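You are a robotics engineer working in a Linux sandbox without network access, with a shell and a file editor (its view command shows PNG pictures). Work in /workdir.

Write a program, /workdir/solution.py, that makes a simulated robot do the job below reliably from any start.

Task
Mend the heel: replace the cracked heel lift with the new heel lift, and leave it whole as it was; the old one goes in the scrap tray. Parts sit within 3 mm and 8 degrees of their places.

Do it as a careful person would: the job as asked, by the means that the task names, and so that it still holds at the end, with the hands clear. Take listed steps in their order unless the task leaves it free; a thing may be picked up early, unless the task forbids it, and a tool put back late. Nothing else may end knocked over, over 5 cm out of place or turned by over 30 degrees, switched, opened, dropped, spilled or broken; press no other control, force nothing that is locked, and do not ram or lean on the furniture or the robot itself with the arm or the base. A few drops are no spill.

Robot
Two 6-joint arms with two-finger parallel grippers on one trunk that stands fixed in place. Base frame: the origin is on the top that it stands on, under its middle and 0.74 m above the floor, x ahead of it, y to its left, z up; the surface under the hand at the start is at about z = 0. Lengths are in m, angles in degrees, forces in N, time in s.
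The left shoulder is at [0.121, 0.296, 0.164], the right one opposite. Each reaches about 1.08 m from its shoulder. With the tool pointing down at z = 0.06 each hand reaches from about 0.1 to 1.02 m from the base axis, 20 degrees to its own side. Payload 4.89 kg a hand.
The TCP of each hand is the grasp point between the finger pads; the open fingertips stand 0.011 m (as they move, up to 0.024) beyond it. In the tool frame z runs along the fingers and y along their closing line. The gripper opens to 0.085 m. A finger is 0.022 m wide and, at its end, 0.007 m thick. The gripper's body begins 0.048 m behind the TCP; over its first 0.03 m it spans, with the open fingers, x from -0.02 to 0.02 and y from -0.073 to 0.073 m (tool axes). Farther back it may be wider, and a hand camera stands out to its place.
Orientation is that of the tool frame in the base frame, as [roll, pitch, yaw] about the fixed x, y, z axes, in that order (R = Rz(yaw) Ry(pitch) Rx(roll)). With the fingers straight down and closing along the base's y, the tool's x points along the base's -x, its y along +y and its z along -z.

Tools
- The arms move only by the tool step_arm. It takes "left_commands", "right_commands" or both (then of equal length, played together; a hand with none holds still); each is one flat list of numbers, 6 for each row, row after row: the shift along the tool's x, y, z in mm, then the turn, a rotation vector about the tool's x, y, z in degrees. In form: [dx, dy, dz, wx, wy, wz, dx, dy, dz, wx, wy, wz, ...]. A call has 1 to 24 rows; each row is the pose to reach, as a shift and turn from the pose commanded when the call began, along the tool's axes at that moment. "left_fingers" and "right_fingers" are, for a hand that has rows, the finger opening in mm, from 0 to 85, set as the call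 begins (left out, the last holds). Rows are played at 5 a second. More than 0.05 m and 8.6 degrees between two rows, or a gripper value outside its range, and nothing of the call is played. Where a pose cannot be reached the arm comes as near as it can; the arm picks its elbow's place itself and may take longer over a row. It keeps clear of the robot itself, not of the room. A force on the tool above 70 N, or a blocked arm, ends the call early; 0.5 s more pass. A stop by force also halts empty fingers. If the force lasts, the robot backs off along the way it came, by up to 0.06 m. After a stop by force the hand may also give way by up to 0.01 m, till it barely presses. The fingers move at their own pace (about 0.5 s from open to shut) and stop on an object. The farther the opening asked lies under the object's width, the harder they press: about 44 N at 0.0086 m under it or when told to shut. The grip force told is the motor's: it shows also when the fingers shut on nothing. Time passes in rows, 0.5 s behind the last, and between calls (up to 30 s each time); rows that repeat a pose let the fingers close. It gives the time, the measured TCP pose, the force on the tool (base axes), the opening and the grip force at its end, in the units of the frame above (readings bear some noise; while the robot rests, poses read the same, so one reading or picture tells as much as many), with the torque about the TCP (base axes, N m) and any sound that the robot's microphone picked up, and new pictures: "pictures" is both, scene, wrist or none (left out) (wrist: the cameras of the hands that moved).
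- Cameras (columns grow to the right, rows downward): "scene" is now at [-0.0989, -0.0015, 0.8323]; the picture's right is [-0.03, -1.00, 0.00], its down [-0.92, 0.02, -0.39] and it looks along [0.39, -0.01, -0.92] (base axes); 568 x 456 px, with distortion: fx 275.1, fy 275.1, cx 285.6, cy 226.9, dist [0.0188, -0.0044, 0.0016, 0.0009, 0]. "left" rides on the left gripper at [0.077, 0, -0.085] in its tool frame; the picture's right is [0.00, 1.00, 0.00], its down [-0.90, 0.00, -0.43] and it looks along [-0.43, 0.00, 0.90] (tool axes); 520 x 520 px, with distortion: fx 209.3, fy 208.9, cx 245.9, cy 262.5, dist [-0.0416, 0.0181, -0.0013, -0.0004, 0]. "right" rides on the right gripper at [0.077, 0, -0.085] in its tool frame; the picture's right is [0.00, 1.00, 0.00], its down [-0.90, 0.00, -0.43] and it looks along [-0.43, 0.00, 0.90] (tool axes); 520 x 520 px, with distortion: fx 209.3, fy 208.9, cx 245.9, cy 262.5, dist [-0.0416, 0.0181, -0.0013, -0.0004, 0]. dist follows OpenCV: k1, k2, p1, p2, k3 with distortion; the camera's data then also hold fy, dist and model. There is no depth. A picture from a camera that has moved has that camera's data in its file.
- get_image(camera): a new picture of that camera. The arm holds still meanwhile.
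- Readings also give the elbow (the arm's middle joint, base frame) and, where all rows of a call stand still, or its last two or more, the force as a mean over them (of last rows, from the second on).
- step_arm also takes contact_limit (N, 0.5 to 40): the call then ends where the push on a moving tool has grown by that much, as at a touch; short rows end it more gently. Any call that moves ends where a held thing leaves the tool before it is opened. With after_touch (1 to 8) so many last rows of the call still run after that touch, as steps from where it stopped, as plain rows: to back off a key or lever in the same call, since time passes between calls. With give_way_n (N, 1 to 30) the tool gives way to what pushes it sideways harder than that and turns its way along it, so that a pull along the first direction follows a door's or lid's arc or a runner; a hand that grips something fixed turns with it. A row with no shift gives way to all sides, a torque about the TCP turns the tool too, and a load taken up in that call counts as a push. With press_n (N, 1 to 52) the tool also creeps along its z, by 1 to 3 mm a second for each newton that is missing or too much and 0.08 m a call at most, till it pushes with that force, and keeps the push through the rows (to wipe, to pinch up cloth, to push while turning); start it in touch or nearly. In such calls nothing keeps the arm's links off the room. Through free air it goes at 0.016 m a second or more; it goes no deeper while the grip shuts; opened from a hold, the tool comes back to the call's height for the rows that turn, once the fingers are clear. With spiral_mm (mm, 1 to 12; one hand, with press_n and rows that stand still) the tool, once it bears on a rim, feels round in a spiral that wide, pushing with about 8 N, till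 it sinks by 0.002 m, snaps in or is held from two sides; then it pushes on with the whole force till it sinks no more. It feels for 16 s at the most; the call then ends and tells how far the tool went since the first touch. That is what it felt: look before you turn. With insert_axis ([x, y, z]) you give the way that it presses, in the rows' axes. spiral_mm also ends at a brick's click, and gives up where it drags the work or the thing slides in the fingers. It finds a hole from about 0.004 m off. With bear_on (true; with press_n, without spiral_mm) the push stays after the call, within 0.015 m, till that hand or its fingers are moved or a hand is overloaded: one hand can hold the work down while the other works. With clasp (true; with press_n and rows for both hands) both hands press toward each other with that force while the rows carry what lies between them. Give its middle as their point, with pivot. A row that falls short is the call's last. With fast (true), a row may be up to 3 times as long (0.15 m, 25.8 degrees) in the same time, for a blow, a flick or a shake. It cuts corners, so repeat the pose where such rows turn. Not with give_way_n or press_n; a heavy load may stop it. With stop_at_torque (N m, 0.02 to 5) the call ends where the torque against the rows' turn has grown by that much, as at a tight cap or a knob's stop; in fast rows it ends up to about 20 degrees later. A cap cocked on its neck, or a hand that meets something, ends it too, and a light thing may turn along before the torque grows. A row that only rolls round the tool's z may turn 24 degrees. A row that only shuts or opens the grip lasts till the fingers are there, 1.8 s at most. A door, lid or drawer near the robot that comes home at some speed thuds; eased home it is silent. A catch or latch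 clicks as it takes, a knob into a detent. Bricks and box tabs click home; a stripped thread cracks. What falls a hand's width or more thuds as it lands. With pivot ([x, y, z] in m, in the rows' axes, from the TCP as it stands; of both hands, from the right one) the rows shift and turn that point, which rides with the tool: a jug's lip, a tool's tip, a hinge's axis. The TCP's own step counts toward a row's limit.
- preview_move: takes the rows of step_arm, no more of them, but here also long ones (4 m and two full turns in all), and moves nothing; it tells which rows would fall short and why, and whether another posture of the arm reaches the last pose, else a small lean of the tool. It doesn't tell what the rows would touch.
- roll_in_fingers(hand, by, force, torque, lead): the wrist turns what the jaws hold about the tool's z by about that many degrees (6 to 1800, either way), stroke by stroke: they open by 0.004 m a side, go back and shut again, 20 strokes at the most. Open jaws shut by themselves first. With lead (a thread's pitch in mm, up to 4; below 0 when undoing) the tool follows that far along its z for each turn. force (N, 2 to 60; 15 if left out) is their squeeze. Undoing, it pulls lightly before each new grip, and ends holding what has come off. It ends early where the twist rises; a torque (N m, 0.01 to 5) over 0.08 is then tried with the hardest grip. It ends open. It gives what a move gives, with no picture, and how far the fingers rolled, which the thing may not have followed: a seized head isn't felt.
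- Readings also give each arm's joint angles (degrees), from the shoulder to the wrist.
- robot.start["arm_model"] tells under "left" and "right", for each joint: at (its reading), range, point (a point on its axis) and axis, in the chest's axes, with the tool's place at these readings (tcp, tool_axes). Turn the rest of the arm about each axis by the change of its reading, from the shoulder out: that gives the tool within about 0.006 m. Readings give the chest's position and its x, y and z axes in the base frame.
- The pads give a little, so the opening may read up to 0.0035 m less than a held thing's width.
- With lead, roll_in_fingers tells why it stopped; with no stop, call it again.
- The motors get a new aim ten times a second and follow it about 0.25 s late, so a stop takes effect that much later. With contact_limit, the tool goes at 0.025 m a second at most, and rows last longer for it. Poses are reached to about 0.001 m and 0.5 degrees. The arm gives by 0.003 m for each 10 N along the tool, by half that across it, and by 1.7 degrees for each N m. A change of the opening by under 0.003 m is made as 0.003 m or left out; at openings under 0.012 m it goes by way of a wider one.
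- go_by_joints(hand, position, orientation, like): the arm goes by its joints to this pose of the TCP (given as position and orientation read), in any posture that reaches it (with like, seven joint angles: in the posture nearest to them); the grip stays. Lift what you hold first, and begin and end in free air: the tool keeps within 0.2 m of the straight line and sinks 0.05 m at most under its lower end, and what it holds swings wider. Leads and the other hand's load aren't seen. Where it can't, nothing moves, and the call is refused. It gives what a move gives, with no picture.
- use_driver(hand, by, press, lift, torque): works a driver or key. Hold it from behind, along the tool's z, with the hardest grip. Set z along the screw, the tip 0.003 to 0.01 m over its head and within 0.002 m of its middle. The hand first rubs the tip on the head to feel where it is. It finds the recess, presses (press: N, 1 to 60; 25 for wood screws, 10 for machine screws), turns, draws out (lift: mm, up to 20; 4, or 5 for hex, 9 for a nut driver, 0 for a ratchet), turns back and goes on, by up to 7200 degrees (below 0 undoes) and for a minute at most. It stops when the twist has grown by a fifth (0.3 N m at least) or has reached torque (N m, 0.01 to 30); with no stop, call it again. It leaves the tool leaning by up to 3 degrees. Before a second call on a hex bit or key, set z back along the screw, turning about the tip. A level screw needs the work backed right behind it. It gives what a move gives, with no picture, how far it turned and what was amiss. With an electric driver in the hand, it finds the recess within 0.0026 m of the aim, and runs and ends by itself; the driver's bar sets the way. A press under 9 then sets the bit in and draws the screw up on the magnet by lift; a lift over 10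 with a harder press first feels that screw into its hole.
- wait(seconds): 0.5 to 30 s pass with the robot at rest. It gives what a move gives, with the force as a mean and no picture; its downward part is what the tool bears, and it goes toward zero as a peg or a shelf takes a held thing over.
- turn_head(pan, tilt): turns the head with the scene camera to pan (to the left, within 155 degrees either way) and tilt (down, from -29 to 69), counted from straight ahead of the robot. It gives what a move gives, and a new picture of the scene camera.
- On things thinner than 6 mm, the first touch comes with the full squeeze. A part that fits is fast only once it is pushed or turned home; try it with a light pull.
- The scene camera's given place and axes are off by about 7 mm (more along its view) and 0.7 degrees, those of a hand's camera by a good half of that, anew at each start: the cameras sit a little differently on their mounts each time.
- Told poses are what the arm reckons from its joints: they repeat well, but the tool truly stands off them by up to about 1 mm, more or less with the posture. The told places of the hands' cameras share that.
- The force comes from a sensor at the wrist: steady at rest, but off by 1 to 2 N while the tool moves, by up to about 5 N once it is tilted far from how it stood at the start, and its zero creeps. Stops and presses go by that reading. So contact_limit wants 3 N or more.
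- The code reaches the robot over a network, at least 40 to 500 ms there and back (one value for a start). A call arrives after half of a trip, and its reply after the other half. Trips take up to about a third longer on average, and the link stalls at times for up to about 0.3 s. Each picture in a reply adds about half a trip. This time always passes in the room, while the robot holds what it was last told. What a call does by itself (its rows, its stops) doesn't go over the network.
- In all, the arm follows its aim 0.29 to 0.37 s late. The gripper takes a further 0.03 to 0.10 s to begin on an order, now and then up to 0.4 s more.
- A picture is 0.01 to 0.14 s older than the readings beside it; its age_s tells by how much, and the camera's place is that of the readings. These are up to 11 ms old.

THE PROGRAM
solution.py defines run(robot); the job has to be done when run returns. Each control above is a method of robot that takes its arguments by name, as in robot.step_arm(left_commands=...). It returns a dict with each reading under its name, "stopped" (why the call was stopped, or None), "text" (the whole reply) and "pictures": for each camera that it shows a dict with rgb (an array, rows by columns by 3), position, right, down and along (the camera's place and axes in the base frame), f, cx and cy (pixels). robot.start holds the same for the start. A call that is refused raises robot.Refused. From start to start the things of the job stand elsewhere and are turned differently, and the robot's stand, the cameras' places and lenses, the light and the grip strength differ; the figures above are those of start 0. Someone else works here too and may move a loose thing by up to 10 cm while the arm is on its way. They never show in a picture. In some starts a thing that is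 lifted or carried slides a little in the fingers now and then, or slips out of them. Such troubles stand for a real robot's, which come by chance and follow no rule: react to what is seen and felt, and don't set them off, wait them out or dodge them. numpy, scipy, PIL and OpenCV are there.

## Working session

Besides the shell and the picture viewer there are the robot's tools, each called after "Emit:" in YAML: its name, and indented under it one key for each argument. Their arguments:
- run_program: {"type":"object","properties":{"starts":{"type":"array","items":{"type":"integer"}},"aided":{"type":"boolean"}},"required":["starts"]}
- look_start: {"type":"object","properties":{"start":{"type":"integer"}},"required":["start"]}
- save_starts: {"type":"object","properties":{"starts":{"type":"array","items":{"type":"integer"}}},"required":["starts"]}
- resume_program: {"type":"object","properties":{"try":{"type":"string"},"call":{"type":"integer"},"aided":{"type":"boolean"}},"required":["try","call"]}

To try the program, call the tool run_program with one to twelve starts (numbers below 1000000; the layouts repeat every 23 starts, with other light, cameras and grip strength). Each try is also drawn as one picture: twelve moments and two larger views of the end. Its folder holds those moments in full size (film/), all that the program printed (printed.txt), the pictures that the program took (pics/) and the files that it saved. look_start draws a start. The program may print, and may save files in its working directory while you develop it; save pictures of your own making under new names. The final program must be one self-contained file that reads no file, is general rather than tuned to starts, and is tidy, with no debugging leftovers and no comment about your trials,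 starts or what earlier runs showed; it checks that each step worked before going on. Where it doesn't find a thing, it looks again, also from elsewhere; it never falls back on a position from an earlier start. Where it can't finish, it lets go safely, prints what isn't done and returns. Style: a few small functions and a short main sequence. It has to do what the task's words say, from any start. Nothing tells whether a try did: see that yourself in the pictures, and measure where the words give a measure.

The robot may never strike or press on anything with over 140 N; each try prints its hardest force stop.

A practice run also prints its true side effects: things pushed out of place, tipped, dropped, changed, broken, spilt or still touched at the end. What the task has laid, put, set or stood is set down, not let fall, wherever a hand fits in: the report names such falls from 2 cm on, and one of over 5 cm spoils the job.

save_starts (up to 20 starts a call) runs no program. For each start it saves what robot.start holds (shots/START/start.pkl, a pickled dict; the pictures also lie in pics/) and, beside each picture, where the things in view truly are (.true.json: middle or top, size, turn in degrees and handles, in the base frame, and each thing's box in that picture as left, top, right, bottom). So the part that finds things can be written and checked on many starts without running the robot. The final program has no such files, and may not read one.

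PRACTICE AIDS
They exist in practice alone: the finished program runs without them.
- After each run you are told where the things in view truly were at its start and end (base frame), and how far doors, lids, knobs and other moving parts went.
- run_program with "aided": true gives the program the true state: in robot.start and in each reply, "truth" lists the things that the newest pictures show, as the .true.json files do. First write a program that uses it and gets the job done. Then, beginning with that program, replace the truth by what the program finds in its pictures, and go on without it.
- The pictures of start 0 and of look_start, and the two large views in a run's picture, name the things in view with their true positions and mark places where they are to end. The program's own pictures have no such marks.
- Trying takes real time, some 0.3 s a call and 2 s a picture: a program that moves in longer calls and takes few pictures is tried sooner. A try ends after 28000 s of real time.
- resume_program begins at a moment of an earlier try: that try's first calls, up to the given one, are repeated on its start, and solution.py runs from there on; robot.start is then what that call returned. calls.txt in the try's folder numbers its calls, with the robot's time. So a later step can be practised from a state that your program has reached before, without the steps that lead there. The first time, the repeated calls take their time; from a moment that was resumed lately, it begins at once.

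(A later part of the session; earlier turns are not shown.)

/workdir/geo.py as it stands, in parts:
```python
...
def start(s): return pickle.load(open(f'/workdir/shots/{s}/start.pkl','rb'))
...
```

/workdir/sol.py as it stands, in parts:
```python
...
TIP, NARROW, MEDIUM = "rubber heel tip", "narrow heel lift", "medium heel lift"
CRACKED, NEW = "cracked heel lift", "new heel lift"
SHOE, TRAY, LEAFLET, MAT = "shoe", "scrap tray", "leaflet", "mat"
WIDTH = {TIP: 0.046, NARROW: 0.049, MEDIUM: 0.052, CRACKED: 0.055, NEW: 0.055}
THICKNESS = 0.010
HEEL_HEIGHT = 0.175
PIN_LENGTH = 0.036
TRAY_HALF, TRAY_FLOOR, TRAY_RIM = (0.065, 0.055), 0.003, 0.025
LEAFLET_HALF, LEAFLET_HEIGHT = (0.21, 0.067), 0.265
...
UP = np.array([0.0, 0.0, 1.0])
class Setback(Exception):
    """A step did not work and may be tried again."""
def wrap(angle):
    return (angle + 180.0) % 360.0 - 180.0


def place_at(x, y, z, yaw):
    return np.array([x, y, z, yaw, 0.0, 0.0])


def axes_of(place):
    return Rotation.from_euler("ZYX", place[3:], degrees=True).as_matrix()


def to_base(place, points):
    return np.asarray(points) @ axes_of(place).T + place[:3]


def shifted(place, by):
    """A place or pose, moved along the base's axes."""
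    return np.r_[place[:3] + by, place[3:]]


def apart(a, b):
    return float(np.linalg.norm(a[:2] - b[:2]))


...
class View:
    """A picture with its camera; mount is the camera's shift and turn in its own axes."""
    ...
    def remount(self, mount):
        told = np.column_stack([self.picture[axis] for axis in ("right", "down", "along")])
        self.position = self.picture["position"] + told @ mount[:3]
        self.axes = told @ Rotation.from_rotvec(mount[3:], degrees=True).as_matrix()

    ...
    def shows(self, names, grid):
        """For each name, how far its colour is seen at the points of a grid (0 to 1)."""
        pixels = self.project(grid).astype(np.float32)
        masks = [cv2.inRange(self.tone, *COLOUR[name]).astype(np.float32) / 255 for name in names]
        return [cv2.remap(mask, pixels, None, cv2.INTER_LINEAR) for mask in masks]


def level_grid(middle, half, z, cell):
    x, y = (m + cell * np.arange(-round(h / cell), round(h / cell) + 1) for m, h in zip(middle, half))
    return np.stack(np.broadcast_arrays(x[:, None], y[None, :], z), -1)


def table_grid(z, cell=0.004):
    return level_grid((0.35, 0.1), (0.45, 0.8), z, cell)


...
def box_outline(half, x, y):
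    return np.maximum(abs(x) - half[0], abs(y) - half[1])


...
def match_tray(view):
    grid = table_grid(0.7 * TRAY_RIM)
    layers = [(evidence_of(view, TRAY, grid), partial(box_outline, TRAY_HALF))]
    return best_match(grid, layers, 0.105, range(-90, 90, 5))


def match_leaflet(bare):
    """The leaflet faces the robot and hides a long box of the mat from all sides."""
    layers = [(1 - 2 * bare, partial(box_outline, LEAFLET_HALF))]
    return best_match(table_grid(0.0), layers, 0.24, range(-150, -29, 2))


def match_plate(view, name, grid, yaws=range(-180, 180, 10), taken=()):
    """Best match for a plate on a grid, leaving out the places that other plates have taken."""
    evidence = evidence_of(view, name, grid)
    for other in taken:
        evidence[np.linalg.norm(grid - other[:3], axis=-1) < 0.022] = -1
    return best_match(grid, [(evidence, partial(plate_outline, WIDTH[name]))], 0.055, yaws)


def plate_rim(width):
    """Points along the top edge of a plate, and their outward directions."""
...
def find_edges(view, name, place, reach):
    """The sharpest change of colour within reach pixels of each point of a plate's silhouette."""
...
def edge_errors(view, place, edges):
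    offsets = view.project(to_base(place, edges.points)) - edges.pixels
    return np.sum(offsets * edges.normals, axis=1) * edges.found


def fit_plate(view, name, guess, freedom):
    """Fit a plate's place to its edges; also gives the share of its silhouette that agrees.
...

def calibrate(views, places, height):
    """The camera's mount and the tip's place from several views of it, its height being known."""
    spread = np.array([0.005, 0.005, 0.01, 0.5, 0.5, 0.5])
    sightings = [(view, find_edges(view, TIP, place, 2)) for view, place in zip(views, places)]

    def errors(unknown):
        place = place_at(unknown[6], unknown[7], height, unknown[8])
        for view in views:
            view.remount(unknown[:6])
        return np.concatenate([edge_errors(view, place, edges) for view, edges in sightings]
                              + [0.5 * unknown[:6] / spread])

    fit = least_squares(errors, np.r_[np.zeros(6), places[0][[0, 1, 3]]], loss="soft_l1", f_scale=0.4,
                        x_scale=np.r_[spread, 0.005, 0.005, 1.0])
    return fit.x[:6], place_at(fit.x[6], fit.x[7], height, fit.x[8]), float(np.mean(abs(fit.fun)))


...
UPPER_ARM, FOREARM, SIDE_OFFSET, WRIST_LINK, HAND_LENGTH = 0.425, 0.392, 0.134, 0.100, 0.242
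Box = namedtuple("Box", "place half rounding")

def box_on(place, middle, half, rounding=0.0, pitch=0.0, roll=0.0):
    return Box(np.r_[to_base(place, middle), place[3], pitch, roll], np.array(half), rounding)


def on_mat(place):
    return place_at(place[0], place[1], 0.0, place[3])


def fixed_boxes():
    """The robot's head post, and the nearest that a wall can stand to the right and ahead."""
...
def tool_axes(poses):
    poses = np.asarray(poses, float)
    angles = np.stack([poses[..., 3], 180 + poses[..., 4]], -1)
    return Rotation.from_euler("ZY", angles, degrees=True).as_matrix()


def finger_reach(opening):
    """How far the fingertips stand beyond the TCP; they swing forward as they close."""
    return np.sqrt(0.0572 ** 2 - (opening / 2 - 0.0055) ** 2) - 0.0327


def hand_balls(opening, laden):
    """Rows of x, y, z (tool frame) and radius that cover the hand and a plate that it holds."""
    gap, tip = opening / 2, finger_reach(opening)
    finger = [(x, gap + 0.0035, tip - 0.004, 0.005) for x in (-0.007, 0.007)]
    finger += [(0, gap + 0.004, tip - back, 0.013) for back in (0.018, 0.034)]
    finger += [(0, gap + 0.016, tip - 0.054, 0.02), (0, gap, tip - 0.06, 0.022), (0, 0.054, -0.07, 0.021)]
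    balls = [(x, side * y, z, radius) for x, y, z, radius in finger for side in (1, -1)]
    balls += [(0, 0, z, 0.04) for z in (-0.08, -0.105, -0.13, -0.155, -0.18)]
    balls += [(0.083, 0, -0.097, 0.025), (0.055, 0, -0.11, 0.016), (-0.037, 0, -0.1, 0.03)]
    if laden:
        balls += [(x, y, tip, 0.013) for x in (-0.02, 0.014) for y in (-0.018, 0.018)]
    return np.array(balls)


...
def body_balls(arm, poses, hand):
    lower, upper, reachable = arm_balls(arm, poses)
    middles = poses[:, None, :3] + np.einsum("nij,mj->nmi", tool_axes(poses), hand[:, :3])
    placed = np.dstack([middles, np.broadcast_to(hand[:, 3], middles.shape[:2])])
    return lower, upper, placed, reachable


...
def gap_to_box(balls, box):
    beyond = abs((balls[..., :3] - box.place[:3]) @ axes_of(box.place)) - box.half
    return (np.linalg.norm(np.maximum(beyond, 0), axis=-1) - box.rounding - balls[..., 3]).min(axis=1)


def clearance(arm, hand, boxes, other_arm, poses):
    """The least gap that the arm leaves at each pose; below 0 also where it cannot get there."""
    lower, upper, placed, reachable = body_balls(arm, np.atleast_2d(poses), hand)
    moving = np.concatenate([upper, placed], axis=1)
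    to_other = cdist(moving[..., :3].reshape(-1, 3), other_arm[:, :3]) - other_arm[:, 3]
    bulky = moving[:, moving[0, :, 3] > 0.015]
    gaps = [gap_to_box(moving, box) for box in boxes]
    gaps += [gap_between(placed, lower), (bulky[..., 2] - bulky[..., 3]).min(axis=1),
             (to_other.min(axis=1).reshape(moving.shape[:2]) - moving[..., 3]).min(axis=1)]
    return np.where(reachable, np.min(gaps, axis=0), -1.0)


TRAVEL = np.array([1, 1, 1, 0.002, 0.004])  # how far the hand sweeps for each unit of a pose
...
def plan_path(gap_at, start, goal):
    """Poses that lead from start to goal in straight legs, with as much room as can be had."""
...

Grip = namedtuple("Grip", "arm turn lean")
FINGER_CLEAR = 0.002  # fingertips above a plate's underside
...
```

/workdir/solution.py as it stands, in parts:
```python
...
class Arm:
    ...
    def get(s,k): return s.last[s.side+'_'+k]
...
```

```bash
cd /workdir; python3 - <<'E'
s=open('src/c_room.py').read()
s=s.replace('''def hand_balls(opening, laden):
    """Rows of x, y, z (tool frame) and radius that cover the hand and a plate that it holds."""''','''def hand_balls(opening):
    """Rows of x, y, z (tool frame) and radius that cover the hand."""''')
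s=s.replace('''    if laden:
        balls += [(x, y, tip, 0.013) for x in (-0.02, 0.014) for y in (-0.018, 0.018)]
''','')
s=s[:s.index('Grip = namedtuple')]
open('src/c_room.py','w').write(s)
E
cat > src/d_arm.py <<'E'
# ---------------------------------------------------------------- moving

Grip = namedtuple("Grip", "arm turn lean")  # at turn 0 the hand's camera is over the flat end
Load = namedtuple("Load", "name grip")
FINGER_CLEAR = 0.002  # of the fingertips above a plate's underside
GIVE = 0.0003  # of the arm along the tool, for each newton


def grip_pose(name, place, grip):
    """The tool pose that holds a plate by its edge, a little toward its flat end."""
    pose = np.r_[to_base(place, (0.003, 0, FINGER_CLEAR - THICKNESS)), place[3] + 180 + grip.turn, grip.lean]
    lowest = (-0.011 * np.sign(grip.lean), 0, finger_reach(WIDTH[name]))
    return grip.arm.unwound(shifted(pose, -tool_axes(pose) @ lowest))


def grip_width(name, grip):
    """The most that a plate measures between the fingers; askew, they meet one of its corners."""
    return WIDTH[name] * (1 + 0.21 * abs(np.sin(np.radians(2 * grip.turn))))


def open_width(name, grip, play):
    """The opening that leaves so much play to both sides of a plate."""
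    return min(2 * grip_width(name, grip) - WIDTH[name] + 2 * play, 0.085)


def load_balls(load):
    """Balls in the tool frame that cover a held plate."""
    pose = grip_pose(load.name, place_at(0, 0, THICKNESS / 2, 0), load.grip)
    rim = plate_rim(WIDTH[load.name] - 0.007)[0][::4]
    return np.pad((rim - pose[:3]) @ tool_axes(pose), ((0, 0), (0, 1)), constant_values=0.006)


def backed_off(pose, by=0.04):
    return shifted(pose, -by * tool_axes(pose)[:, 2])


class Arm:
    def __init__(self, robot, side):
        self.robot, self.side, self.reply = robot, side, robot.start
        self.sense = 1 if side == "left" else -1
        self.base = np.add(robot.start["chest position"], robot.start["arm_model"][side]["point"][0])
        self.rest = np.array([0.105, 0.125 * self.sense, 0.71, -40 * self.sense, 0])
        self.mount = np.zeros(6)
        self.load = None

    def read(self, what):
        return np.array(self.reply[f"{self.side}_{what}"])

    def heard(self, sound):
        return any(line.startswith("heard") and sound in line for line in self.reply["text"].splitlines())

    def bearing(self, wrist):
        """A wrist's distance from the arm's base axis, and the heading of the arm for it."""
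        x, y = (wrist - self.base)[..., :2].T
        radius = np.maximum(np.hypot(x, y), SIDE_OFFSET)
        return radius, np.arctan2(y, x) + self.sense * np.arcsin(SIDE_OFFSET / radius)

    def unwound(self, pose):
        """The same pose, with its yaw within the range of the last joint."""
        heading = np.degrees(self.bearing(backed_off(pose, HAND_LENGTH)[:3])[1])
        return np.r_[pose[:3], heading + wrap(pose[3] - heading), pose[4]]

    @property
    def axes(self):
        return Rotation.from_euler("xyz", self.read("orientation"), degrees=True).as_matrix()

    @property
    def pose(self):
        axes = self.axes
        yaw, lean = np.arctan2(-axes[0, 1], axes[1, 1]), np.arctan2(axes[2, 0], -axes[2, 2])
        return self.unwound(np.r_[self.read("position"), np.degrees([yaw, lean])])

    def look(self):
        return View(self.robot.get_image(camera=self.side)["pictures"][self.side], self.mount)

    def play(self, rows, opening=None, **options):
        """One call of step_arm; gives why it stopped early, if it did."""
        options[f"{self.side}_commands"] = np.ravel(rows).tolist()
        if opening is not None:
            options[f"{self.side}_fingers"] = float(1000 * opening)
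        self.reply = self.robot.step_arm(**options)
        if self.load and self.read("opening") < WIDTH[self.load.name] - 0.006:
            raise Setback(f"the {self.load.name} has left the fingers")
        return self.reply["stopped"]

    def stay(self, rows=2, **options):
        return self.play(np.zeros((rows, 6)), **options)

    def rows_to(self, poses):
        turns = Rotation.from_matrix(self.axes.T @ tool_axes(poses)).as_rotvec(degrees=True)
        return np.column_stack([1000 * (poses[:, :3] - self.read("position")) @ self.axes, turns])

    def move(self, goal, stride=0.035, **options):
        """Go straight to a pose; gives why the arm stopped on the way, if it did."""
        for _ in range(6):
            way = goal - self.pose
            count = int(max(np.linalg.norm(way[:3]) / stride, np.linalg.norm(way[3:]) / 7)) + 1
            poses = np.linspace(self.pose, goal, count + 1)[1:25]
            stopped = self.play(self.rows_to(poses), **options)
            if stopped or count <= 24:
                return stopped
        return "the arm does not get on"

    def reach(self, goal, **options):
        stopped = self.move(goal, **options)
        if stopped or np.linalg.norm((goal - self.pose) * TRAVEL) > 0.012:
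            raise Setback(f"the {self.side} hand fell short ({stopped})")

    def feel(self, goal, force=5, stride=0.002):
        """Go slowly toward a pose until something is touched; tells whether that happened."""
        return bool(self.move(goal, stride, contact_limit=force))

    def press(self, force, rows=8, **options):
        """Push along the tool and ease off again; tells whether something snapped home."""
        idle = self.read("force")[2]
        self.stay(rows, press_n=force, **options)
        snapped = self.heard("snap")
        self.play([0, 0, -1000 * GIVE * max(self.read("force")[2] - idle, 0), 0, 0, 0])
        return snapped or self.heard("snap")


class Bench:
    """The two arms, and what is known of the things around them."""

    def __init__(self, robot):
        self.robot = robot
        self.left, self.right = Arm(robot, "left"), Arm(robot, "right")
        self.fitting_grip = Grip(self.left, 0, 0)
        self.places = {}  # the shoe's place is that of the tip on a whole heel
        self.lost = set()  # things whose place is only where they were last known to be
        self.stack = [CRACKED, MEDIUM, NARROW, TIP]
        self.bare = np.zeros(table_grid(0.0).shape[:2], np.float32)

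    @property
    def load(self):
        return self.left.load or self.right.load

    def other(self, arm):
        return self.right if arm is self.left else self.left

    def layer(self, level):
        """The place of a plate in the heel; the lowest is level 0."""
        return shifted(self.places[SHOE], (level - 3) * THICKNESS * UP)

    def boxes(self):
        shapes = {SHOE: shoe_boxes, TRAY: tray_boxes, LEAFLET: leaflet_boxes}
        boxes = fixed_boxes() + [box for name in shapes.keys() & self.places.keys()
                                 for box in shapes[name](self.places[name])]
        if not {SHOE, LEAFLET} <= self.places.keys():
            boxes.append(box_on(place_at(0, 0, 0, 0), (0, 0, 0), (2, 2, LEAFLET_HEIGHT)))
        return boxes

    def gauge(self, arm, other_pose=None):
        """A function of the hand's balls and poses that gives the arm's clearance."""
        other = self.other(arm)
        pose = other.rest if other_pose is None else other_pose
        balls = np.concatenate(body_balls(other, pose[None], hand_balls(0.085))[:3], axis=1)[0]
        return partial(clearance, arm, self.boxes(), balls)


def follow_path(bench, arm, goal):
    hand = hand_balls(min(arm.read("opening"), 0.085))
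    if arm.load:
        hand = np.vstack([hand, load_balls(arm.load)])
    path = plan_path(partial(bench.gauge(arm, bench.other(arm).pose), hand), arm.pose, goal)
    if path is None:
        raise Setback(f"the {arm.side} arm has no clear way")
    for pose in path:
        arm.reach(pose)


def rest(bench, arm):
    if np.linalg.norm((arm.pose - arm.rest) * TRAVEL) > 0.015:
        follow_path(bench, arm, arm.rest)


def travel(bench, arm, goal):
    rest(bench, bench.other(arm))
    follow_path(bench, arm, goal)


def roomiest(options, gap_of, enough, least=0.003):
    """The first option with enough room, else the one with the most; None if none has any."""
    best = None
    for option in options:
        gap = gap_of(option)
        if gap >= enough:
            return option
        if gap > least:
            best, least = option, gap
    return best


E
sed -i 's/def clearance(arm, hand, boxes, other_arm, poses)/def clearance(arm, boxes, other_arm, hand, poses)/' src/c_room.py
python3 - <<'E'
s=open('/workdir/src/c_room.py').read()
s=s.replace('''Box = namedtuple("Box", "place half rounding")''','''Box = namedtuple("Box", "middle axes half rounding")''')
s=s.replace('''    return Box(np.r_[to_base(place, middle), place[3], pitch, roll], np.array(half), rounding)''','''    return Box(to_base(place, middle), axes_of(np.r_[place[:4], pitch, roll]), np.array(half), rounding)''')
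s=s.replace("box.place[:3]) @ axes_of(box.place))","box.middle) @ box.axes)")
open('/workdir/src/c_room.py','w').write(s)
E
cat > src/e_find.py <<'E'
# ---------------------------------------------------------------- finding

TABLE_SPOTS = [(0.42, 0.50), (0.40, 0.15), (0.40, -0.15), (0.20, -0.18), (0.22, 0.10)]


def viewpoints(bench, arm, spot, heights=(0.24, 0.34)):
    """Poses from which the hand's camera faces a point; open views and short ways come first."""
    def camera_side(yaw):
        return tool_axes([0, 0, 0, yaw, 0])[:, 0]

    def hidden(pose):
        camera = np.r_[pose[:3] + 0.077 * camera_side(pose[3]) + 0.085 * UP, 0]
        sight = np.linspace(np.r_[spot[:2], 0, 0.04], camera, 25)[None, 6:]
        return min(gap_to_box(sight, box)[0] for box in boxes) < 0

    boxes = bench.boxes()
    poses = np.array([arm.unwound(shifted(np.r_[spot[:2], z, yaw, 0], back * camera_side(yaw)))
                      for z, back, yaw in product(heights, (0, 0.08), arm.pose[3] + np.arange(0, 360, 45))])
    poses = poses[bench.gauge(arm)(hand_balls(0.085), poses) > 0.025]
    return sorted(poses, key=lambda pose: hidden(pose) + pose[2] + np.linalg.norm((pose - arm.pose) * TRAVEL))


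def look_around(bench, arm, spots, each=1, **options):
    """Yield views of the given spots from above, noting where the mat is bare."""
    for spot in spots:
        for pose in viewpoints(bench, arm, spot, **options)[:3 * each:3]:
            travel(bench, arm, pose)
            view = arm.look()
            bench.bare = np.maximum(bench.bare, view.shows([MAT], table_grid(0.0))[0])
            yield view


def survey(bench):
    """Find the shoe and the leaflet, and see roughly where the tray and the new lift lie."""
    first = [View(picture) for picture in bench.robot.start["pictures"].values()]
    views = list(look_around(bench, bench.left, TABLE_SPOTS))
    match_new = partial(match_plate, name=NEW, grid=table_grid(THICKNESS / 2))
    matches = {name: max(map(match, views + first), key=lambda found: found[0])
               for name, match in ((SHOE, match_shoe), (TRAY, match_tray), (NEW, match_new))}
    matches[LEAFLET] = match_leaflet(bench.bare)
    if matches[SHOE][0] < 0.6:
        raise Setback("the shoe is not seen")
    bench.places = {name: place for name, (_, place) in matches.items()}
    bench.lost = {TRAY, NEW}


def sight_tip(view, near):
    grid = level_grid(near[:2], (0.06, 0.06), near[2] - 0.002, 0.001)
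    guess = match_plate(view, TIP, grid, near[3] + np.arange(-12, 13, 3))[1]
    share, place = fit_plate(view, TIP, shifted(guess, 0.002 * UP), np.array([0.01, 0.01, 0.01, 10, 0, 0]))
    return place if share > 0.7 else None


def touch_top(bench):
    """Bring the shut fingertips down on the rubber tip; gives the height at which they meet it."""
    arm, top = bench.left, bench.places[SHOE]
    reach = finger_reach(0.015)
    pose = arm.unwound(np.r_[top[:3] + reach * UP, top[3] + 180, 0])
    travel(bench, arm, backed_off(pose, 0.025))
    arm.stay(opening=0.015)
    arm.reach(backed_off(pose, 0.014), stride=0.005, contact_limit=8)
    if not arm.feel(backed_off(pose, -0.009), force=4, stride=0.001):
        raise Setback("the top of the heel is not felt")
    return arm.pose[2] - reach


def gauge_heel(bench):
    """Measure the heel's place from several sides, and with it how the hand's camera sits."""
    arm, heel = bench.left, bench.places[SHOE]
    views, places = [], []
    for height, aside, turn in ((0.09, 0, -120), (0.05, 0, -120), (0.05, 0, -60), (0.07, 0.04, 0),
                                (0.1, 0, 0), (0.045, 0, 0)):
        pose = arm.unwound(np.r_[to_base(heel, (0, aside, height)), heel[3] + 180 + turn, 0])
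        if bench.gauge(arm)(hand_balls(0.085), pose)[0] < 0.015:
            continue
        travel(bench, arm, pose)
        view = arm.look()
        place = sight_tip(view, place_at(heel[0], heel[1], HEEL_HEIGHT, heel[3]))
        if place is not None:
            views.append(view)
            places.append(place)
            heel = bench.places[SHOE] = place_at(place[0], place[1], HEEL_HEIGHT, place[3])
    if len(views) < 4:
        raise Setback("the rubber tip is not seen from enough sides")
    sightings = [(view, find_edges(view, TIP, place, 2)) for view, place in zip(views, places)]
    _, bench.places[SHOE], _ = calibrate(sightings, heel, HEEL_HEIGHT)
    mount, heel, error = calibrate(sightings, heel, touch_top(bench))
    arm.reach(backed_off(arm.pose, 0.02))
    if error > 0.6:
        raise Setback("the views of the heel do not agree")
    arm.mount, bench.places[SHOE] = mount, heel


def sight_plate(bench, view, name, grid):
    """A plate's place on the mat or in the tray, if this view shows it on the grid."""
    taken = [bench.places[other] for other in WIDTH
             if other != name and other in bench.places and other not in bench.lost]
    score, guess = match_plate(view, name, grid, taken=taken)
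    if score < 0.4:
        return None
    freedom = np.array([0.01, 0.01, 0.001, 20, 0, 0])
    fits = [fit_plate(view, name, place_at(*guess[:2], guess[2] + THICKNESS / 2, guess[3] + turn), freedom)
            for turn in (0, 90, 180, 270)]
    share, place = max(fits, key=lambda fit: fit[0])
    return place if share + score > 1.3 else None


def search(bench, arm, name, sight):
    """Look for a thing where it was last known to be, then all over the table."""
    last = bench.places[name]
    for spots, each in (([last], 2), (sorted(TABLE_SPOTS, key=lambda spot: apart(np.array(spot), last)), 1)):
        for view in look_around(bench, arm, spots, each):
            place = sight(view)
            if place is not None:
                bench.places[name] = place
                bench.lost.discard(name)
                return
    raise Setback(f"the {name} is not seen")


def sight_tray(view, least=0.68):
    score, place = match_tray(view)
    return place if score > least else None


def sight_load(arm, expected):
    """The place of the held plate, which may have slid along the pads or tipped between them."""
    name, view = arm.load.name, arm.look()
    freedom = np.array([0.004, 0.001, 0.002, 1, 3, 0])
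    guesses = [np.r_[to_base(expected, (along, 0, 0)), expected[3:]] for along in (0, -0.004, 0.004)]
    share, place = max((fit_plate(view, name, guess, freedom) for guess in guesses), key=lambda fit: fit[0])
    return place if share > 0.7 else None


E
python3 - <<'E'
s=open('/workdir/src/b_see.py').read()
s=s[:s.index('def calibrate')]+'''def calibrate(sightings, guess, height):
    """The camera's mount and the tip's place, from its edges in several views and its height."""
    spread = np.array([0.005, 0.005, 0.01, 0.5, 0.5, 0.5])

    def errors(unknown):
        place = place_at(unknown[6], unknown[7], height, unknown[8])
        for view, _ in sightings:
            view.remount(unknown[:6])
        return np.concatenate([edge_errors(view, place, edges) for view, edges in sightings]
                              + [0.5 * unknown[:6] / spread])

    fit = least_squares(errors, np.r_[np.zeros(6), guess[[0, 1, 3]]], loss="soft_l1", f_scale=0.4,
                        x_scale=np.r_[spread, 0.005, 0.005, 1.0])
    return fit.x[:6], place_at(fit.x[6], fit.x[7], height, fit.x[8]), float(np.mean(abs(fit.fun)))


'''
open('/workdir/src/b_see.py','w').write(s)
E
cat > src/f_job.py <<'E'
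# ---------------------------------------------------------------- handling

def grip_gap(gauges, name, place, grip, play=0.007):
    """The room for gripping a plate at a place and for the last of the way there."""
    pose = grip_pose(name, place, grip)
    hand = hand_balls(open_width(name, grip, play))
    if place[2] > 2 * TRAY_RIM:
        hand = hand[hand[:, 2] < -0.025]
    else:
        hand = np.vstack([hand, load_balls(Load(name, grip))])
    return gauges[grip.arm](hand, np.array([backed_off(pose, by) for by in (0, 0.02, 0.04)])).min()


def gauges_of(bench):
    return {arm: bench.gauge(arm) for arm in (bench.left, bench.right)}


def choose_grip(bench, name, place, wanted):
    """One of the wanted grips if there is room for it, else the squarest that has room."""
    gap_of = partial(grip_gap, gauges_of(bench), name, place)
    turns = (0, 180) if name in bench.stack else range(0, 360, 15)
    others = sorted(map(Grip._make, product((bench.left, bench.right), turns, (0, 15, -15, 30, -30, 45, -42, 60))),
                    key=lambda g: abs(g.lean) + 40 * (g.turn % 90 > 0) + 5 * (g.turn % 180 > 0)
                    + 50 * (g.arm is bench.right))
    grip = roomiest(wanted, gap_of, 0.012, 0.009) or roomiest(wanted + others, gap_of, 0.016)
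    if grip is None:
        raise Setback(f"there is no room to grip the {name}")
    return grip


def close_on(name, place, grip):
    arm = grip.arm
    arm.reach(grip_pose(name, place, grip), stride=0.005, contact_limit=8)
    arm.stay(4, opening=WIDTH[name] - 0.014)
    if not WIDTH[name] - 0.0036 < arm.read("opening") < grip_width(name, grip) + 0.002:
        raise Setback(f"the fingers have not closed on the {name}")
    arm.load = Load(name, grip)


def over_pins(bench):
    """The place of a plate that hangs just clear of the pins."""
    return shifted(bench.layer(0), (PIN_LENGTH + 0.012) * UP)


def draw_off(bench, name, wanted):
    """Draw the top plate of the heel off its pins."""
    place = bench.layer(len(bench.stack) - 1)
    grip = choose_grip(bench, name, place, wanted)
    above = grip_pose(name, over_pins(bench), grip)
    travel(bench, grip.arm, shifted(above, 0.01 * UP))
    grip.arm.reach(above, opening=open_width(name, grip, 0.007))
    close_on(name, place, grip)
    bench.stack.remove(name)
    bench.places[name] = place
    grip.arm.reach(shifted(above, 0.01 * UP), stride=0.003)


def pick_up(bench, name, wanted):
    """Pick up a loose plate, with a last look from close by."""
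    for _ in range(5):
        if name in bench.lost:
            search(bench, bench.left, name, partial(sight_plate, bench, name=name, grid=table_grid(0.005, 0.003)))
        expected = bench.places[name]
        grip = choose_grip(bench, name, expected, wanted)
        grip.arm.stay(1, opening=open_width(name, grip, 0.007))
        travel(bench, grip.arm, backed_off(grip_pose(name, expected, grip)))
        grid = level_grid(expected[:2], (0.15, 0.15), expected[2] - THICKNESS / 2, 0.0015)
        place = sight_plate(bench, grip.arm.look(), name, grid)
        if place is None:
            bench.lost.add(name)
            continue
        place[2] = THICKNESS + TRAY_FLOOR * in_tray(bench, place, 0.0)
        bench.places[name] = place
        if apart(place, expected) < 0.012 and abs(wrap(place[3] - expected[3])) < 8:
            grip.arm.reach(backed_off(grip_pose(name, place, grip), 0.025))
            close_on(name, place, grip)
            grip.arm.reach(shifted(backed_off(grip.arm.pose), 0.004 * UP), stride=0.01)
            return
    raise Setback(f"the {name} is not where it was seen")


def let_go(bench, place):
    """Open the fingers around a plate that has been set down, and back away from it."""
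    name, grip = bench.load
    grip.arm.load = None
    grip.arm.stay(3, opening=min(grip.arm.read("opening") + 0.01, 0.085))
    bench.places[name] = place
    grip.arm.reach(backed_off(grip.arm.pose, 0.045), stride=0.012)


def lay_down(bench, place):
    """Lower the held plate until it is borne, and let go of it there."""
    name, grip = bench.load
    pose = grip_pose(name, place, grip)
    touched = (grip.arm.feel(shifted(backed_off(pose, 0.006), 0.006 * UP), stride=0.005)
               or grip.arm.feel(shifted(pose, -0.008 * UP), force=4, stride=0.0015))
    if not touched or grip.arm.pose[2] > pose[2] + 0.009:
        grip.arm.reach(backed_off(pose))
        bench.bare[np.linalg.norm(table_grid(0.0) - place[:3], axis=-1) < 0.05] = 0
        raise Setback(f"the {name} is not borne where it should be")
    let_go(bench, place)


def free_place(bench, next_grip):
    """A bare place nearby where the held plate can be set down and taken again in the next grip."""
    name, grip = bench.load
    grid = table_grid(THICKNESS)
    bare = bench.bare > 0.5
    for other in (WIDTH.keys() | {TRAY}) & bench.places.keys() - {name} - set(bench.stack):
        bare &= np.linalg.norm(grid - bench.places[other][:3], axis=-1) > (0.085 if other == TRAY else 0.04)
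    spots = grid[::5, ::5][ndimage.distance_transform_edt(np.pad(bare, 1), 0.004)[1:-1:5, 1:-1:5] > 0.075]
    hand = grip.arm.pose
    places = sorted((place_at(*spot, hand[3] - 180 - grip.turn + turn) for spot in spots for turn in (0, 60, -60)),
                    key=lambda place: apart(place, hand) + 0.002 * abs(place[3] + 180 + grip.turn - hand[3]))
    gauges = gauges_of(bench)
    place = roomiest(places, lambda p: min(grip_gap(gauges, name, p, g) for g in {grip, next_grip}), 0.035)
    if place is None:
        raise Setback(f"there is no room to set the {name} down")
    return place


def put_aside(bench, next_grip):
    name, grip = bench.load
    place = free_place(bench, next_grip)
    travel(bench, grip.arm, backed_off(grip_pose(name, place, grip)))
    lay_down(bench, place)


def take(bench, name, wanted):
    """Get a plate into one of the wanted grips, by way of the open mat if it lies awkwardly."""
    for _ in range(3):
        if not bench.load:
            (draw_off if name in bench.stack else pick_up)(bench, name, wanted)
        if bench.load.name == name and bench.load.grip in wanted:
            return
        put_aside(bench, wanted[0])
    raise Setback(f"the {name} cannot be gripped as needed")


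# ---------------------------------------------------------------- the steps of the job

def set_aside(bench, name):
    take(bench, name, [bench.fitting_grip])
    put_aside(bench, bench.fitting_grip)


def in_tray(bench, place, margin):
    tray = bench.places[TRAY]
    x, y, _ = (place[:3] - tray[:3]) @ axes_of(tray)
    return box_outline(TRAY_HALF, x, y) < -margin


def tray_place(bench, grip):
    """The room there is, and the best place, for laying the cracked lift in the tray."""
    tray, gauges = on_mat(bench.places[TRAY]), gauges_of(bench)
    offsets = sorted(product((0, 0.018, -0.018), (0, 0.01, -0.01)), key=np.linalg.norm)
    yaws = sorted(tray[3] + np.arange(0, 360, 22.5), key=lambda yaw: abs(wrap(yaw - bench.places[SHOE][3])))
    places = [place_at(*to_base(tray, (x, y, TRAY_FLOOR + THICKNESS)), yaw) for x, y in offsets for yaw in yaws]
    gap_of = partial(grip_gap, gauges, CRACKED, grip=grip, play=0.005)
    place = roomiest(places, gap_of, 0.01, -2)
    return min(gap_of(place), 0.01), place


def scrap(bench):
    """Lay the cracked lift in the scrap tray."""
    if TRAY in bench.lost:
        search(bench, bench.load.grip.arm if bench.load else bench.left, TRAY, sight_tray)
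    grips = [Grip(arm, turn, lean) for arm in (bench.left, bench.right) for lean in (0, 20, -20) for turn in (0, 180)]
    room = {grip: tray_place(bench, grip)[0] for grip in grips}
    take(bench, CRACKED, [grip for grip in grips if room[grip] > max(room.values()) - 0.002])
    grip = bench.load.grip
    for _ in range(4):
        gap, place = tray_place(bench, grip)
        if gap < 0.001:
            raise Setback("there is no room over the scrap tray")
        travel(bench, grip.arm, backed_off(grip_pose(CRACKED, place, grip), 0.05))
        expected, tray = bench.places[TRAY], sight_tray(grip.arm.look(), 0.45)
        if tray is None or apart(tray, expected) > 0.02:
            search(bench, grip.arm, TRAY, sight_tray)
            continue
        bench.places[TRAY] = tray
        if apart(tray, expected) < 0.005:
            lay_down(bench, place)
            return
    raise Setback("the scrap tray is not where it was seen")


def carried(pose, place, target):
    """The tool pose that brings a plate, held in the fitting grip at pose, from place to target."""
    turned = np.r_[pose[:3], pose[3] + wrap(target[3] - place[3]), pose[4] - (target[4] - place[4])]
    hold = (place[:3] - pose[:3]) @ tool_axes(pose)
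    return np.r_[target[:3] - tool_axes(turned) @ hold, turned[3:]]


def line_up(bench, name):
    """Bring the held plate over the pins by sight; gives the tool pose for that."""
    arm, target = bench.left, over_pins(bench)
    aim = grip_pose(name, target, bench.fitting_grip)
    travel(bench, arm, shifted(aim, 0.012 * UP))
    for _ in range(4):
        seen = sight_load(arm, shifted(target, arm.pose[:3] - aim[:3]))
        if seen is None:
            break
        before, aim = aim, carried(arm.pose, seen, target)
        steady = np.linalg.norm(arm.pose[:3] - before[:3]) < 0.003 and apart(aim, before) < 0.0007
        if steady:
            return aim
        arm.reach(aim, stride=0.005, contact_limit=8)
    put_aside(bench, bench.fitting_grip)
    raise Setback(f"the {name} does not sit well in the fingers")


def fit_on(bench, name):
    """Thread a plate on the pins, down to the one below."""
    arm = bench.left
    take(bench, name, [bench.fitting_grip])
    above = line_up(bench, name)
    place = bench.layer(len(bench.stack))
    seated = shifted(above, place[:3] - over_pins(bench)[:3])
    arm.reach(shifted(above, -0.008 * UP))
    for nudge in (dict(force=14), dict(force=14, spiral_mm=4), None):
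        arm.feel(shifted(arm.pose, (seated[2] - 0.005 - arm.pose[2]) * UP), force=6)
        if nudge and arm.pose[2] > seated[2] + 0.002:
            arm.press(**nudge)
        if arm.pose[2] < seated[2] + (0.004 if name == TIP else 0.002):
            bench.stack.append(name)
            let_go(bench, place)
            return
    arm.reach(shifted(arm.pose, (above[2] - arm.pose[2]) * UP), stride=0.004)
    raise Setback(f"the {name} does not go down on the pins")


def press_home(bench):
    """Press the rubber tip until it snaps on, and check that the heel is as high as it was."""
    arm = bench.left
    touch_top(bench)
    snapped = arm.press(35) or arm.press(52, rows=12)
    height = touch_top(bench)
    arm.reach(backed_off(arm.pose))
    if abs(height - bench.places[SHOE][2]) > (0.0015 if snapped else 0.001):
        raise Setback("the heel is not as high as it was")


def recover(bench):
    """After a setback: note a plate that has left the fingers, and free an empty hand."""
    for arm in (bench.left, bench.right):
        load, arm.load = arm.load, None
        arm.stay()
        if load and arm.read("opening") > WIDTH[load.name] - 0.006:
            arm.load = load
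            continue
        if load:
            bench.places[load.name] = place_at(*arm.pose[:4])
            bench.lost.add(load.name)
        if arm.pose[2] < 0.21:
            arm.stay(opening=max(min(arm.read("opening") + 0.006, 0.085), 0.068))
            arm.move(backed_off(arm.pose), stride=0.01, contact_limit=15)


def attempt(bench, what, step):
    for _ in range(6):
        try:
            step(bench)
            return True
        except (Setback, bench.robot.Refused) as setback:
            print(f"{what}: {setback}")
            recover(bench)
    return False


def run(robot):
    bench = Bench(robot)
    steps = [("find the things", survey), ("measure the heel", gauge_heel)]
    steps += [(f"set the {name} aside", partial(set_aside, name=name)) for name in (TIP, NARROW, MEDIUM)]
    steps += [(f"lay the {CRACKED} in the {TRAY}", scrap)]
    steps += [(f"fit the {name}", partial(fit_on, name=name)) for name in (NEW, MEDIUM, NARROW, TIP)]
    steps += [(f"press the {TIP} home", press_home)]
    while steps and attempt(bench, *steps[0]):
        steps.pop(0)
    print("Not done: " + "; ".join(what for what, _ in steps) if steps else "The heel is mended.")
E
cat > src/z_dev.py <<'E'


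# ======== development logging
import pickle, time as _time
np.set_printoptions(suppress=True, linewidth=200, precision=4)
_LOG = []
def _f(v):
    if isinstance(v, np.ndarray) and v.ndim == 1 and len(v) in (5, 6): return '[' + ' '.join('%.1f' % x for x in np.r_[v[:3] * 1000, v[3:]]) + ']'
    if isinstance(v, Grip): return f'G({v.arm.side[0]},{v.turn},{v.lean})'
    if isinstance(v, (tuple, list)): return '(' + ', '.join(_f(x) for x in v[:6]) + ')'
    if isinstance(v, (float, np.floating)): return '%.4g' % v
    if v is None or isinstance(v, (str, bool, int, np.bool_)): return str(v)
    return '.'
_N = [0]
_play = Arm.play
def _play2(self, rows, opening=None, **o):
    _N[0] += 1
    try: return _play(self, rows, opening, **o)
    finally:
        r = self.reply
        extra = [l for l in r['text'].split('\n') if not l.startswith(('left_', 'right_', 't:', 'chest', 'head', 'left joints', 'right joints', 'stops so'))]
        extra = [l.replace('the force on the tool changed by as much as was asked; the commanded pose now lies on the row\'s line, as far along as the tool got', 'TOUCH') for l in extra]
        print(f'   #{_N[0]} {self.side[0]} t={r["t"]}', _f(self.pose), 'F', r[self.side + '_force'], 'o', r[self.side + '_opening'], o or '', extra or '')
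Arm.play = _play2
def _look(self):
    _N[0] += 1
    r = self.robot.get_image(camera=self.side)
    T = {t['name']: t for t in r.get('truth') or []}
    _LOG.append(dict(pic=r['pictures'][self.side], mount=self.mount.copy(), pose=self.pose, truth=T, n=_N[0], side=self.side, load=self.load and self.load.name))
    print(f'   #{_N[0]} LOOK {len(_LOG) - 1}', {k[:3]: (*[round(1000 * x) for x in t['centre']], t['yaw'], t['tilt']) for k, t in T.items() if k in WIDTH or k == TRAY} or '')
    return View(r['pictures'][self.side], self.mount)
Arm.look = _look
def _wrap(name):
    if name not in globals(): return
    fn = globals()[name]
    def g(*a, **k):
        t = _time.process_time(); out = fn(*a, **k); t = _time.process_time() - t
        print('  ', name, ' '.join(s for s in map(_f, list(a) + list(k.values())) if s != '.' and name != 'fit_plate'), '->', _f(out), '(%.1fs)' % t if t > 1 else '')
        return out
    globals()[name] = g
for _n in 'match_shoe match_tray match_leaflet match_plate fit_plate sight_tip touch_top sight_plate sight_load choose_grip free_place line_up calibrate'.split(): _wrap(_n)
_attempt = attempt
def attempt(bench, what, step):
    print('STEP', what); return _attempt(bench, what, step)
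_run = run
def run(robot):
    try: _run(robot)
    finally: pickle.dump(_LOG, open('log.pkl', 'wb'))
E
cat > build.sh <<'E'
#!/bin/bash
cd /workdir; cat src/[a-f]_*.py > sol.py
if [ "$1" = final ]; then cp sol.py solution.py; else cat sol.py src/z_dev.py $1 > solution.py; fi
python3 -c "import solution" && wc -l sol.py
E
chmod +x build.sh; ./build.sh; df -h /workdir | tail -1
```

```text
1043 sol.py
/dev/vda        252G  1.6G   80G   2% /
```

Emit:
run_program:
  starts: [17]
  aided: true

```text
start 17: the program ran to its end; ended at 527 s after 284 calls; force stops 0; side effects: none; picture: runs/008_start17/film.png
truly, at the start (base frame, m): new heel lift middle [0.227, -0.112, 0.005], turned 31.0 degrees; medium heel lift middle [0.28, 0.21, 0.15], turned -90.0 degrees; narrow heel lift middle [0.28, 0.21, 0.16], turned -90.0 degrees; rubber heel tip middle [0.28, 0.21, 0.17], turned -90.0 degrees; cracked heel lift middle [0.28, 0.21, 0.14], turned -90.0 degrees; heel scrap top [0.454, -0.152, 0.004], turned -112.0 degrees; leaflet middle [0.491, 0.233, 0.133], turned -77.0 degrees; scrap tray middle [0.454, -0.152, 0.013], turned -112.0 degrees
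truly, at the end (base frame, m): new heel lift middle [0.28, 0.21, 0.14], turned -90.0 degrees; medium heel lift middle [0.28, 0.21, 0.15], turned -90.0 degrees; narrow heel lift middle [0.28, 0.21, 0.16], turned -90.0 degrees; rubber heel tip middle [0.285, 0.204, 0.175], turned -89.0 degrees; cracked heel lift middle [0.446, -0.159, 0.009], turned -88.0 degrees; heel scrap top [0.454, -0.152, 0.004], turned -112.0 degrees; leaflet middle [0.491, 0.233, 0.133], turned -77.0 degrees
.2, -0.8] o 0.0147  
   #264 l t=494.0 [280.4 209.7 224.1 90.5 0.0] F [0.1, -0.1, -0.7] o 0.0147  
   #265 l t=495.4 [280.3 209.4 213.7 90.5 0.0] F [0.6, -0.6, -0.4] o 0.0147 {'contact_limit': 8} 
   #266 l t=498.3 [280.6 210.3 205.3 90.5 0.0] F [1.1, -0.1, 0.2] o 0.0147 {'contact_limit': 4} ['stopped in row 12 (left hand): TOUCH']
   touch_top  -> 0.1808 
   #267 l t=500.7 [281.0 210.2 205.1 90.5 0.0] F [-4.5, 3.7, 36.5] o 0.016 {'press_n': 35} 
   #268 l t=501.7 [280.7 210.2 205.3 90.5 0.0] F [1.4, 1.0, 8.0] o 0.0147  
   #269 l t=504.9 [281.3 210.2 205.1 90.4 -0.0] F [-7.0, 4.7, 52.2] o 0.0164 {'press_n': 52} 
   #270 l t=505.9 [281.0 210.1 205.3 90.5 0.0] F [-0.5, 1.9, 15.6] o 0.0147  
   #271 l t=506.8 [279.0 210.0 217.6 90.5 0.0] F [1.3, -0.2, -0.1] o 0.0147  ['stopped in row 1 (left hand): the held thing left the tool; the commanded pose is now the measured one']
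press the rubber heel tip home: the left hand fell short (stopped in row 1 (left hand): the held thing left the tool; the commanded pose is now the measured one)
   #272 l t=508.0 [279.1 210.0 217.8 90.5 0.0] F [1.2, -0.2, -0.3] o 0.0147  
   #273 r t=509.2 [104.9 -124.7 709.8 39.9 -0.2] F [-0.2, 0.5, -0.2] o 0.0853  
   #274 l t=510.2 [280.1 210.2 223.8 90.5 0.0] F [0.4, -0.2, -0.8] o 0.0147  
   #275 l t=511.4 [280.1 210.1 223.9 90.5 0.0] F [0.4, -0.1, -0.8] o 0.0147  
   #276 l t=512.8 [280.3 210.0 213.7 90.5 0.0] F [0.6, -0.4, 0.2] o 0.0147 {'contact_limit': 8} 
   #277 l t=515.9 [280.4 209.4 205.2 90.5 0.0] F [0.9, 0.1, 0.8] o 0.0147 {'contact_limit': 4} ['stopped in row 12 (left hand): TOUCH']
   touch_top  -> 0.1807 
   #278 l t=518.2 [280.9 209.3 205.0 90.5 0.0] F [-6.3, 3.2, 34.8] o 0.016 {'press_n': 35} 
   #279 l t=519.2 [280.5 209.3 205.2 90.5 -0.0] F [0.6, 1.1, 8.4] o 0.0147  
   #280 l t=522.4 [281.5 209.1 205.0 90.4 0.1] F [-7.3, 1.0, 50.1] o 0.0164 {'press_n': 52} 
   #281 l t=523.4 [281.2 209.1 205.2 90.5 0.1] F [-1.5, -1.6, 18.7] o 0.0151  
   #282 l t=524.4 [279.3 210.4 217.0 90.5 0.0] F [0.2, 0.3, -0.2] o 0.0147  ['stopped in row 1 (left hand): the held thing left the tool; the commanded pose is now the measured one']
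press the rubber heel tip home: the left hand fell short (stopped in row 1 (left hand): the held thing left the tool; the commanded pose is now the measured one)
   #283 l t=525.5 [279.4 210.4 217.2 90.5 0.0] F [0.1, 0.3, -0.7] o 0.0147  
   #284 r t=526.7 [104.9 -124.7 709.8 39.9 -0.2] F [0.0, 0.3, -0.2] o 0.0853  
Not done: press the rubber heel tip home
```

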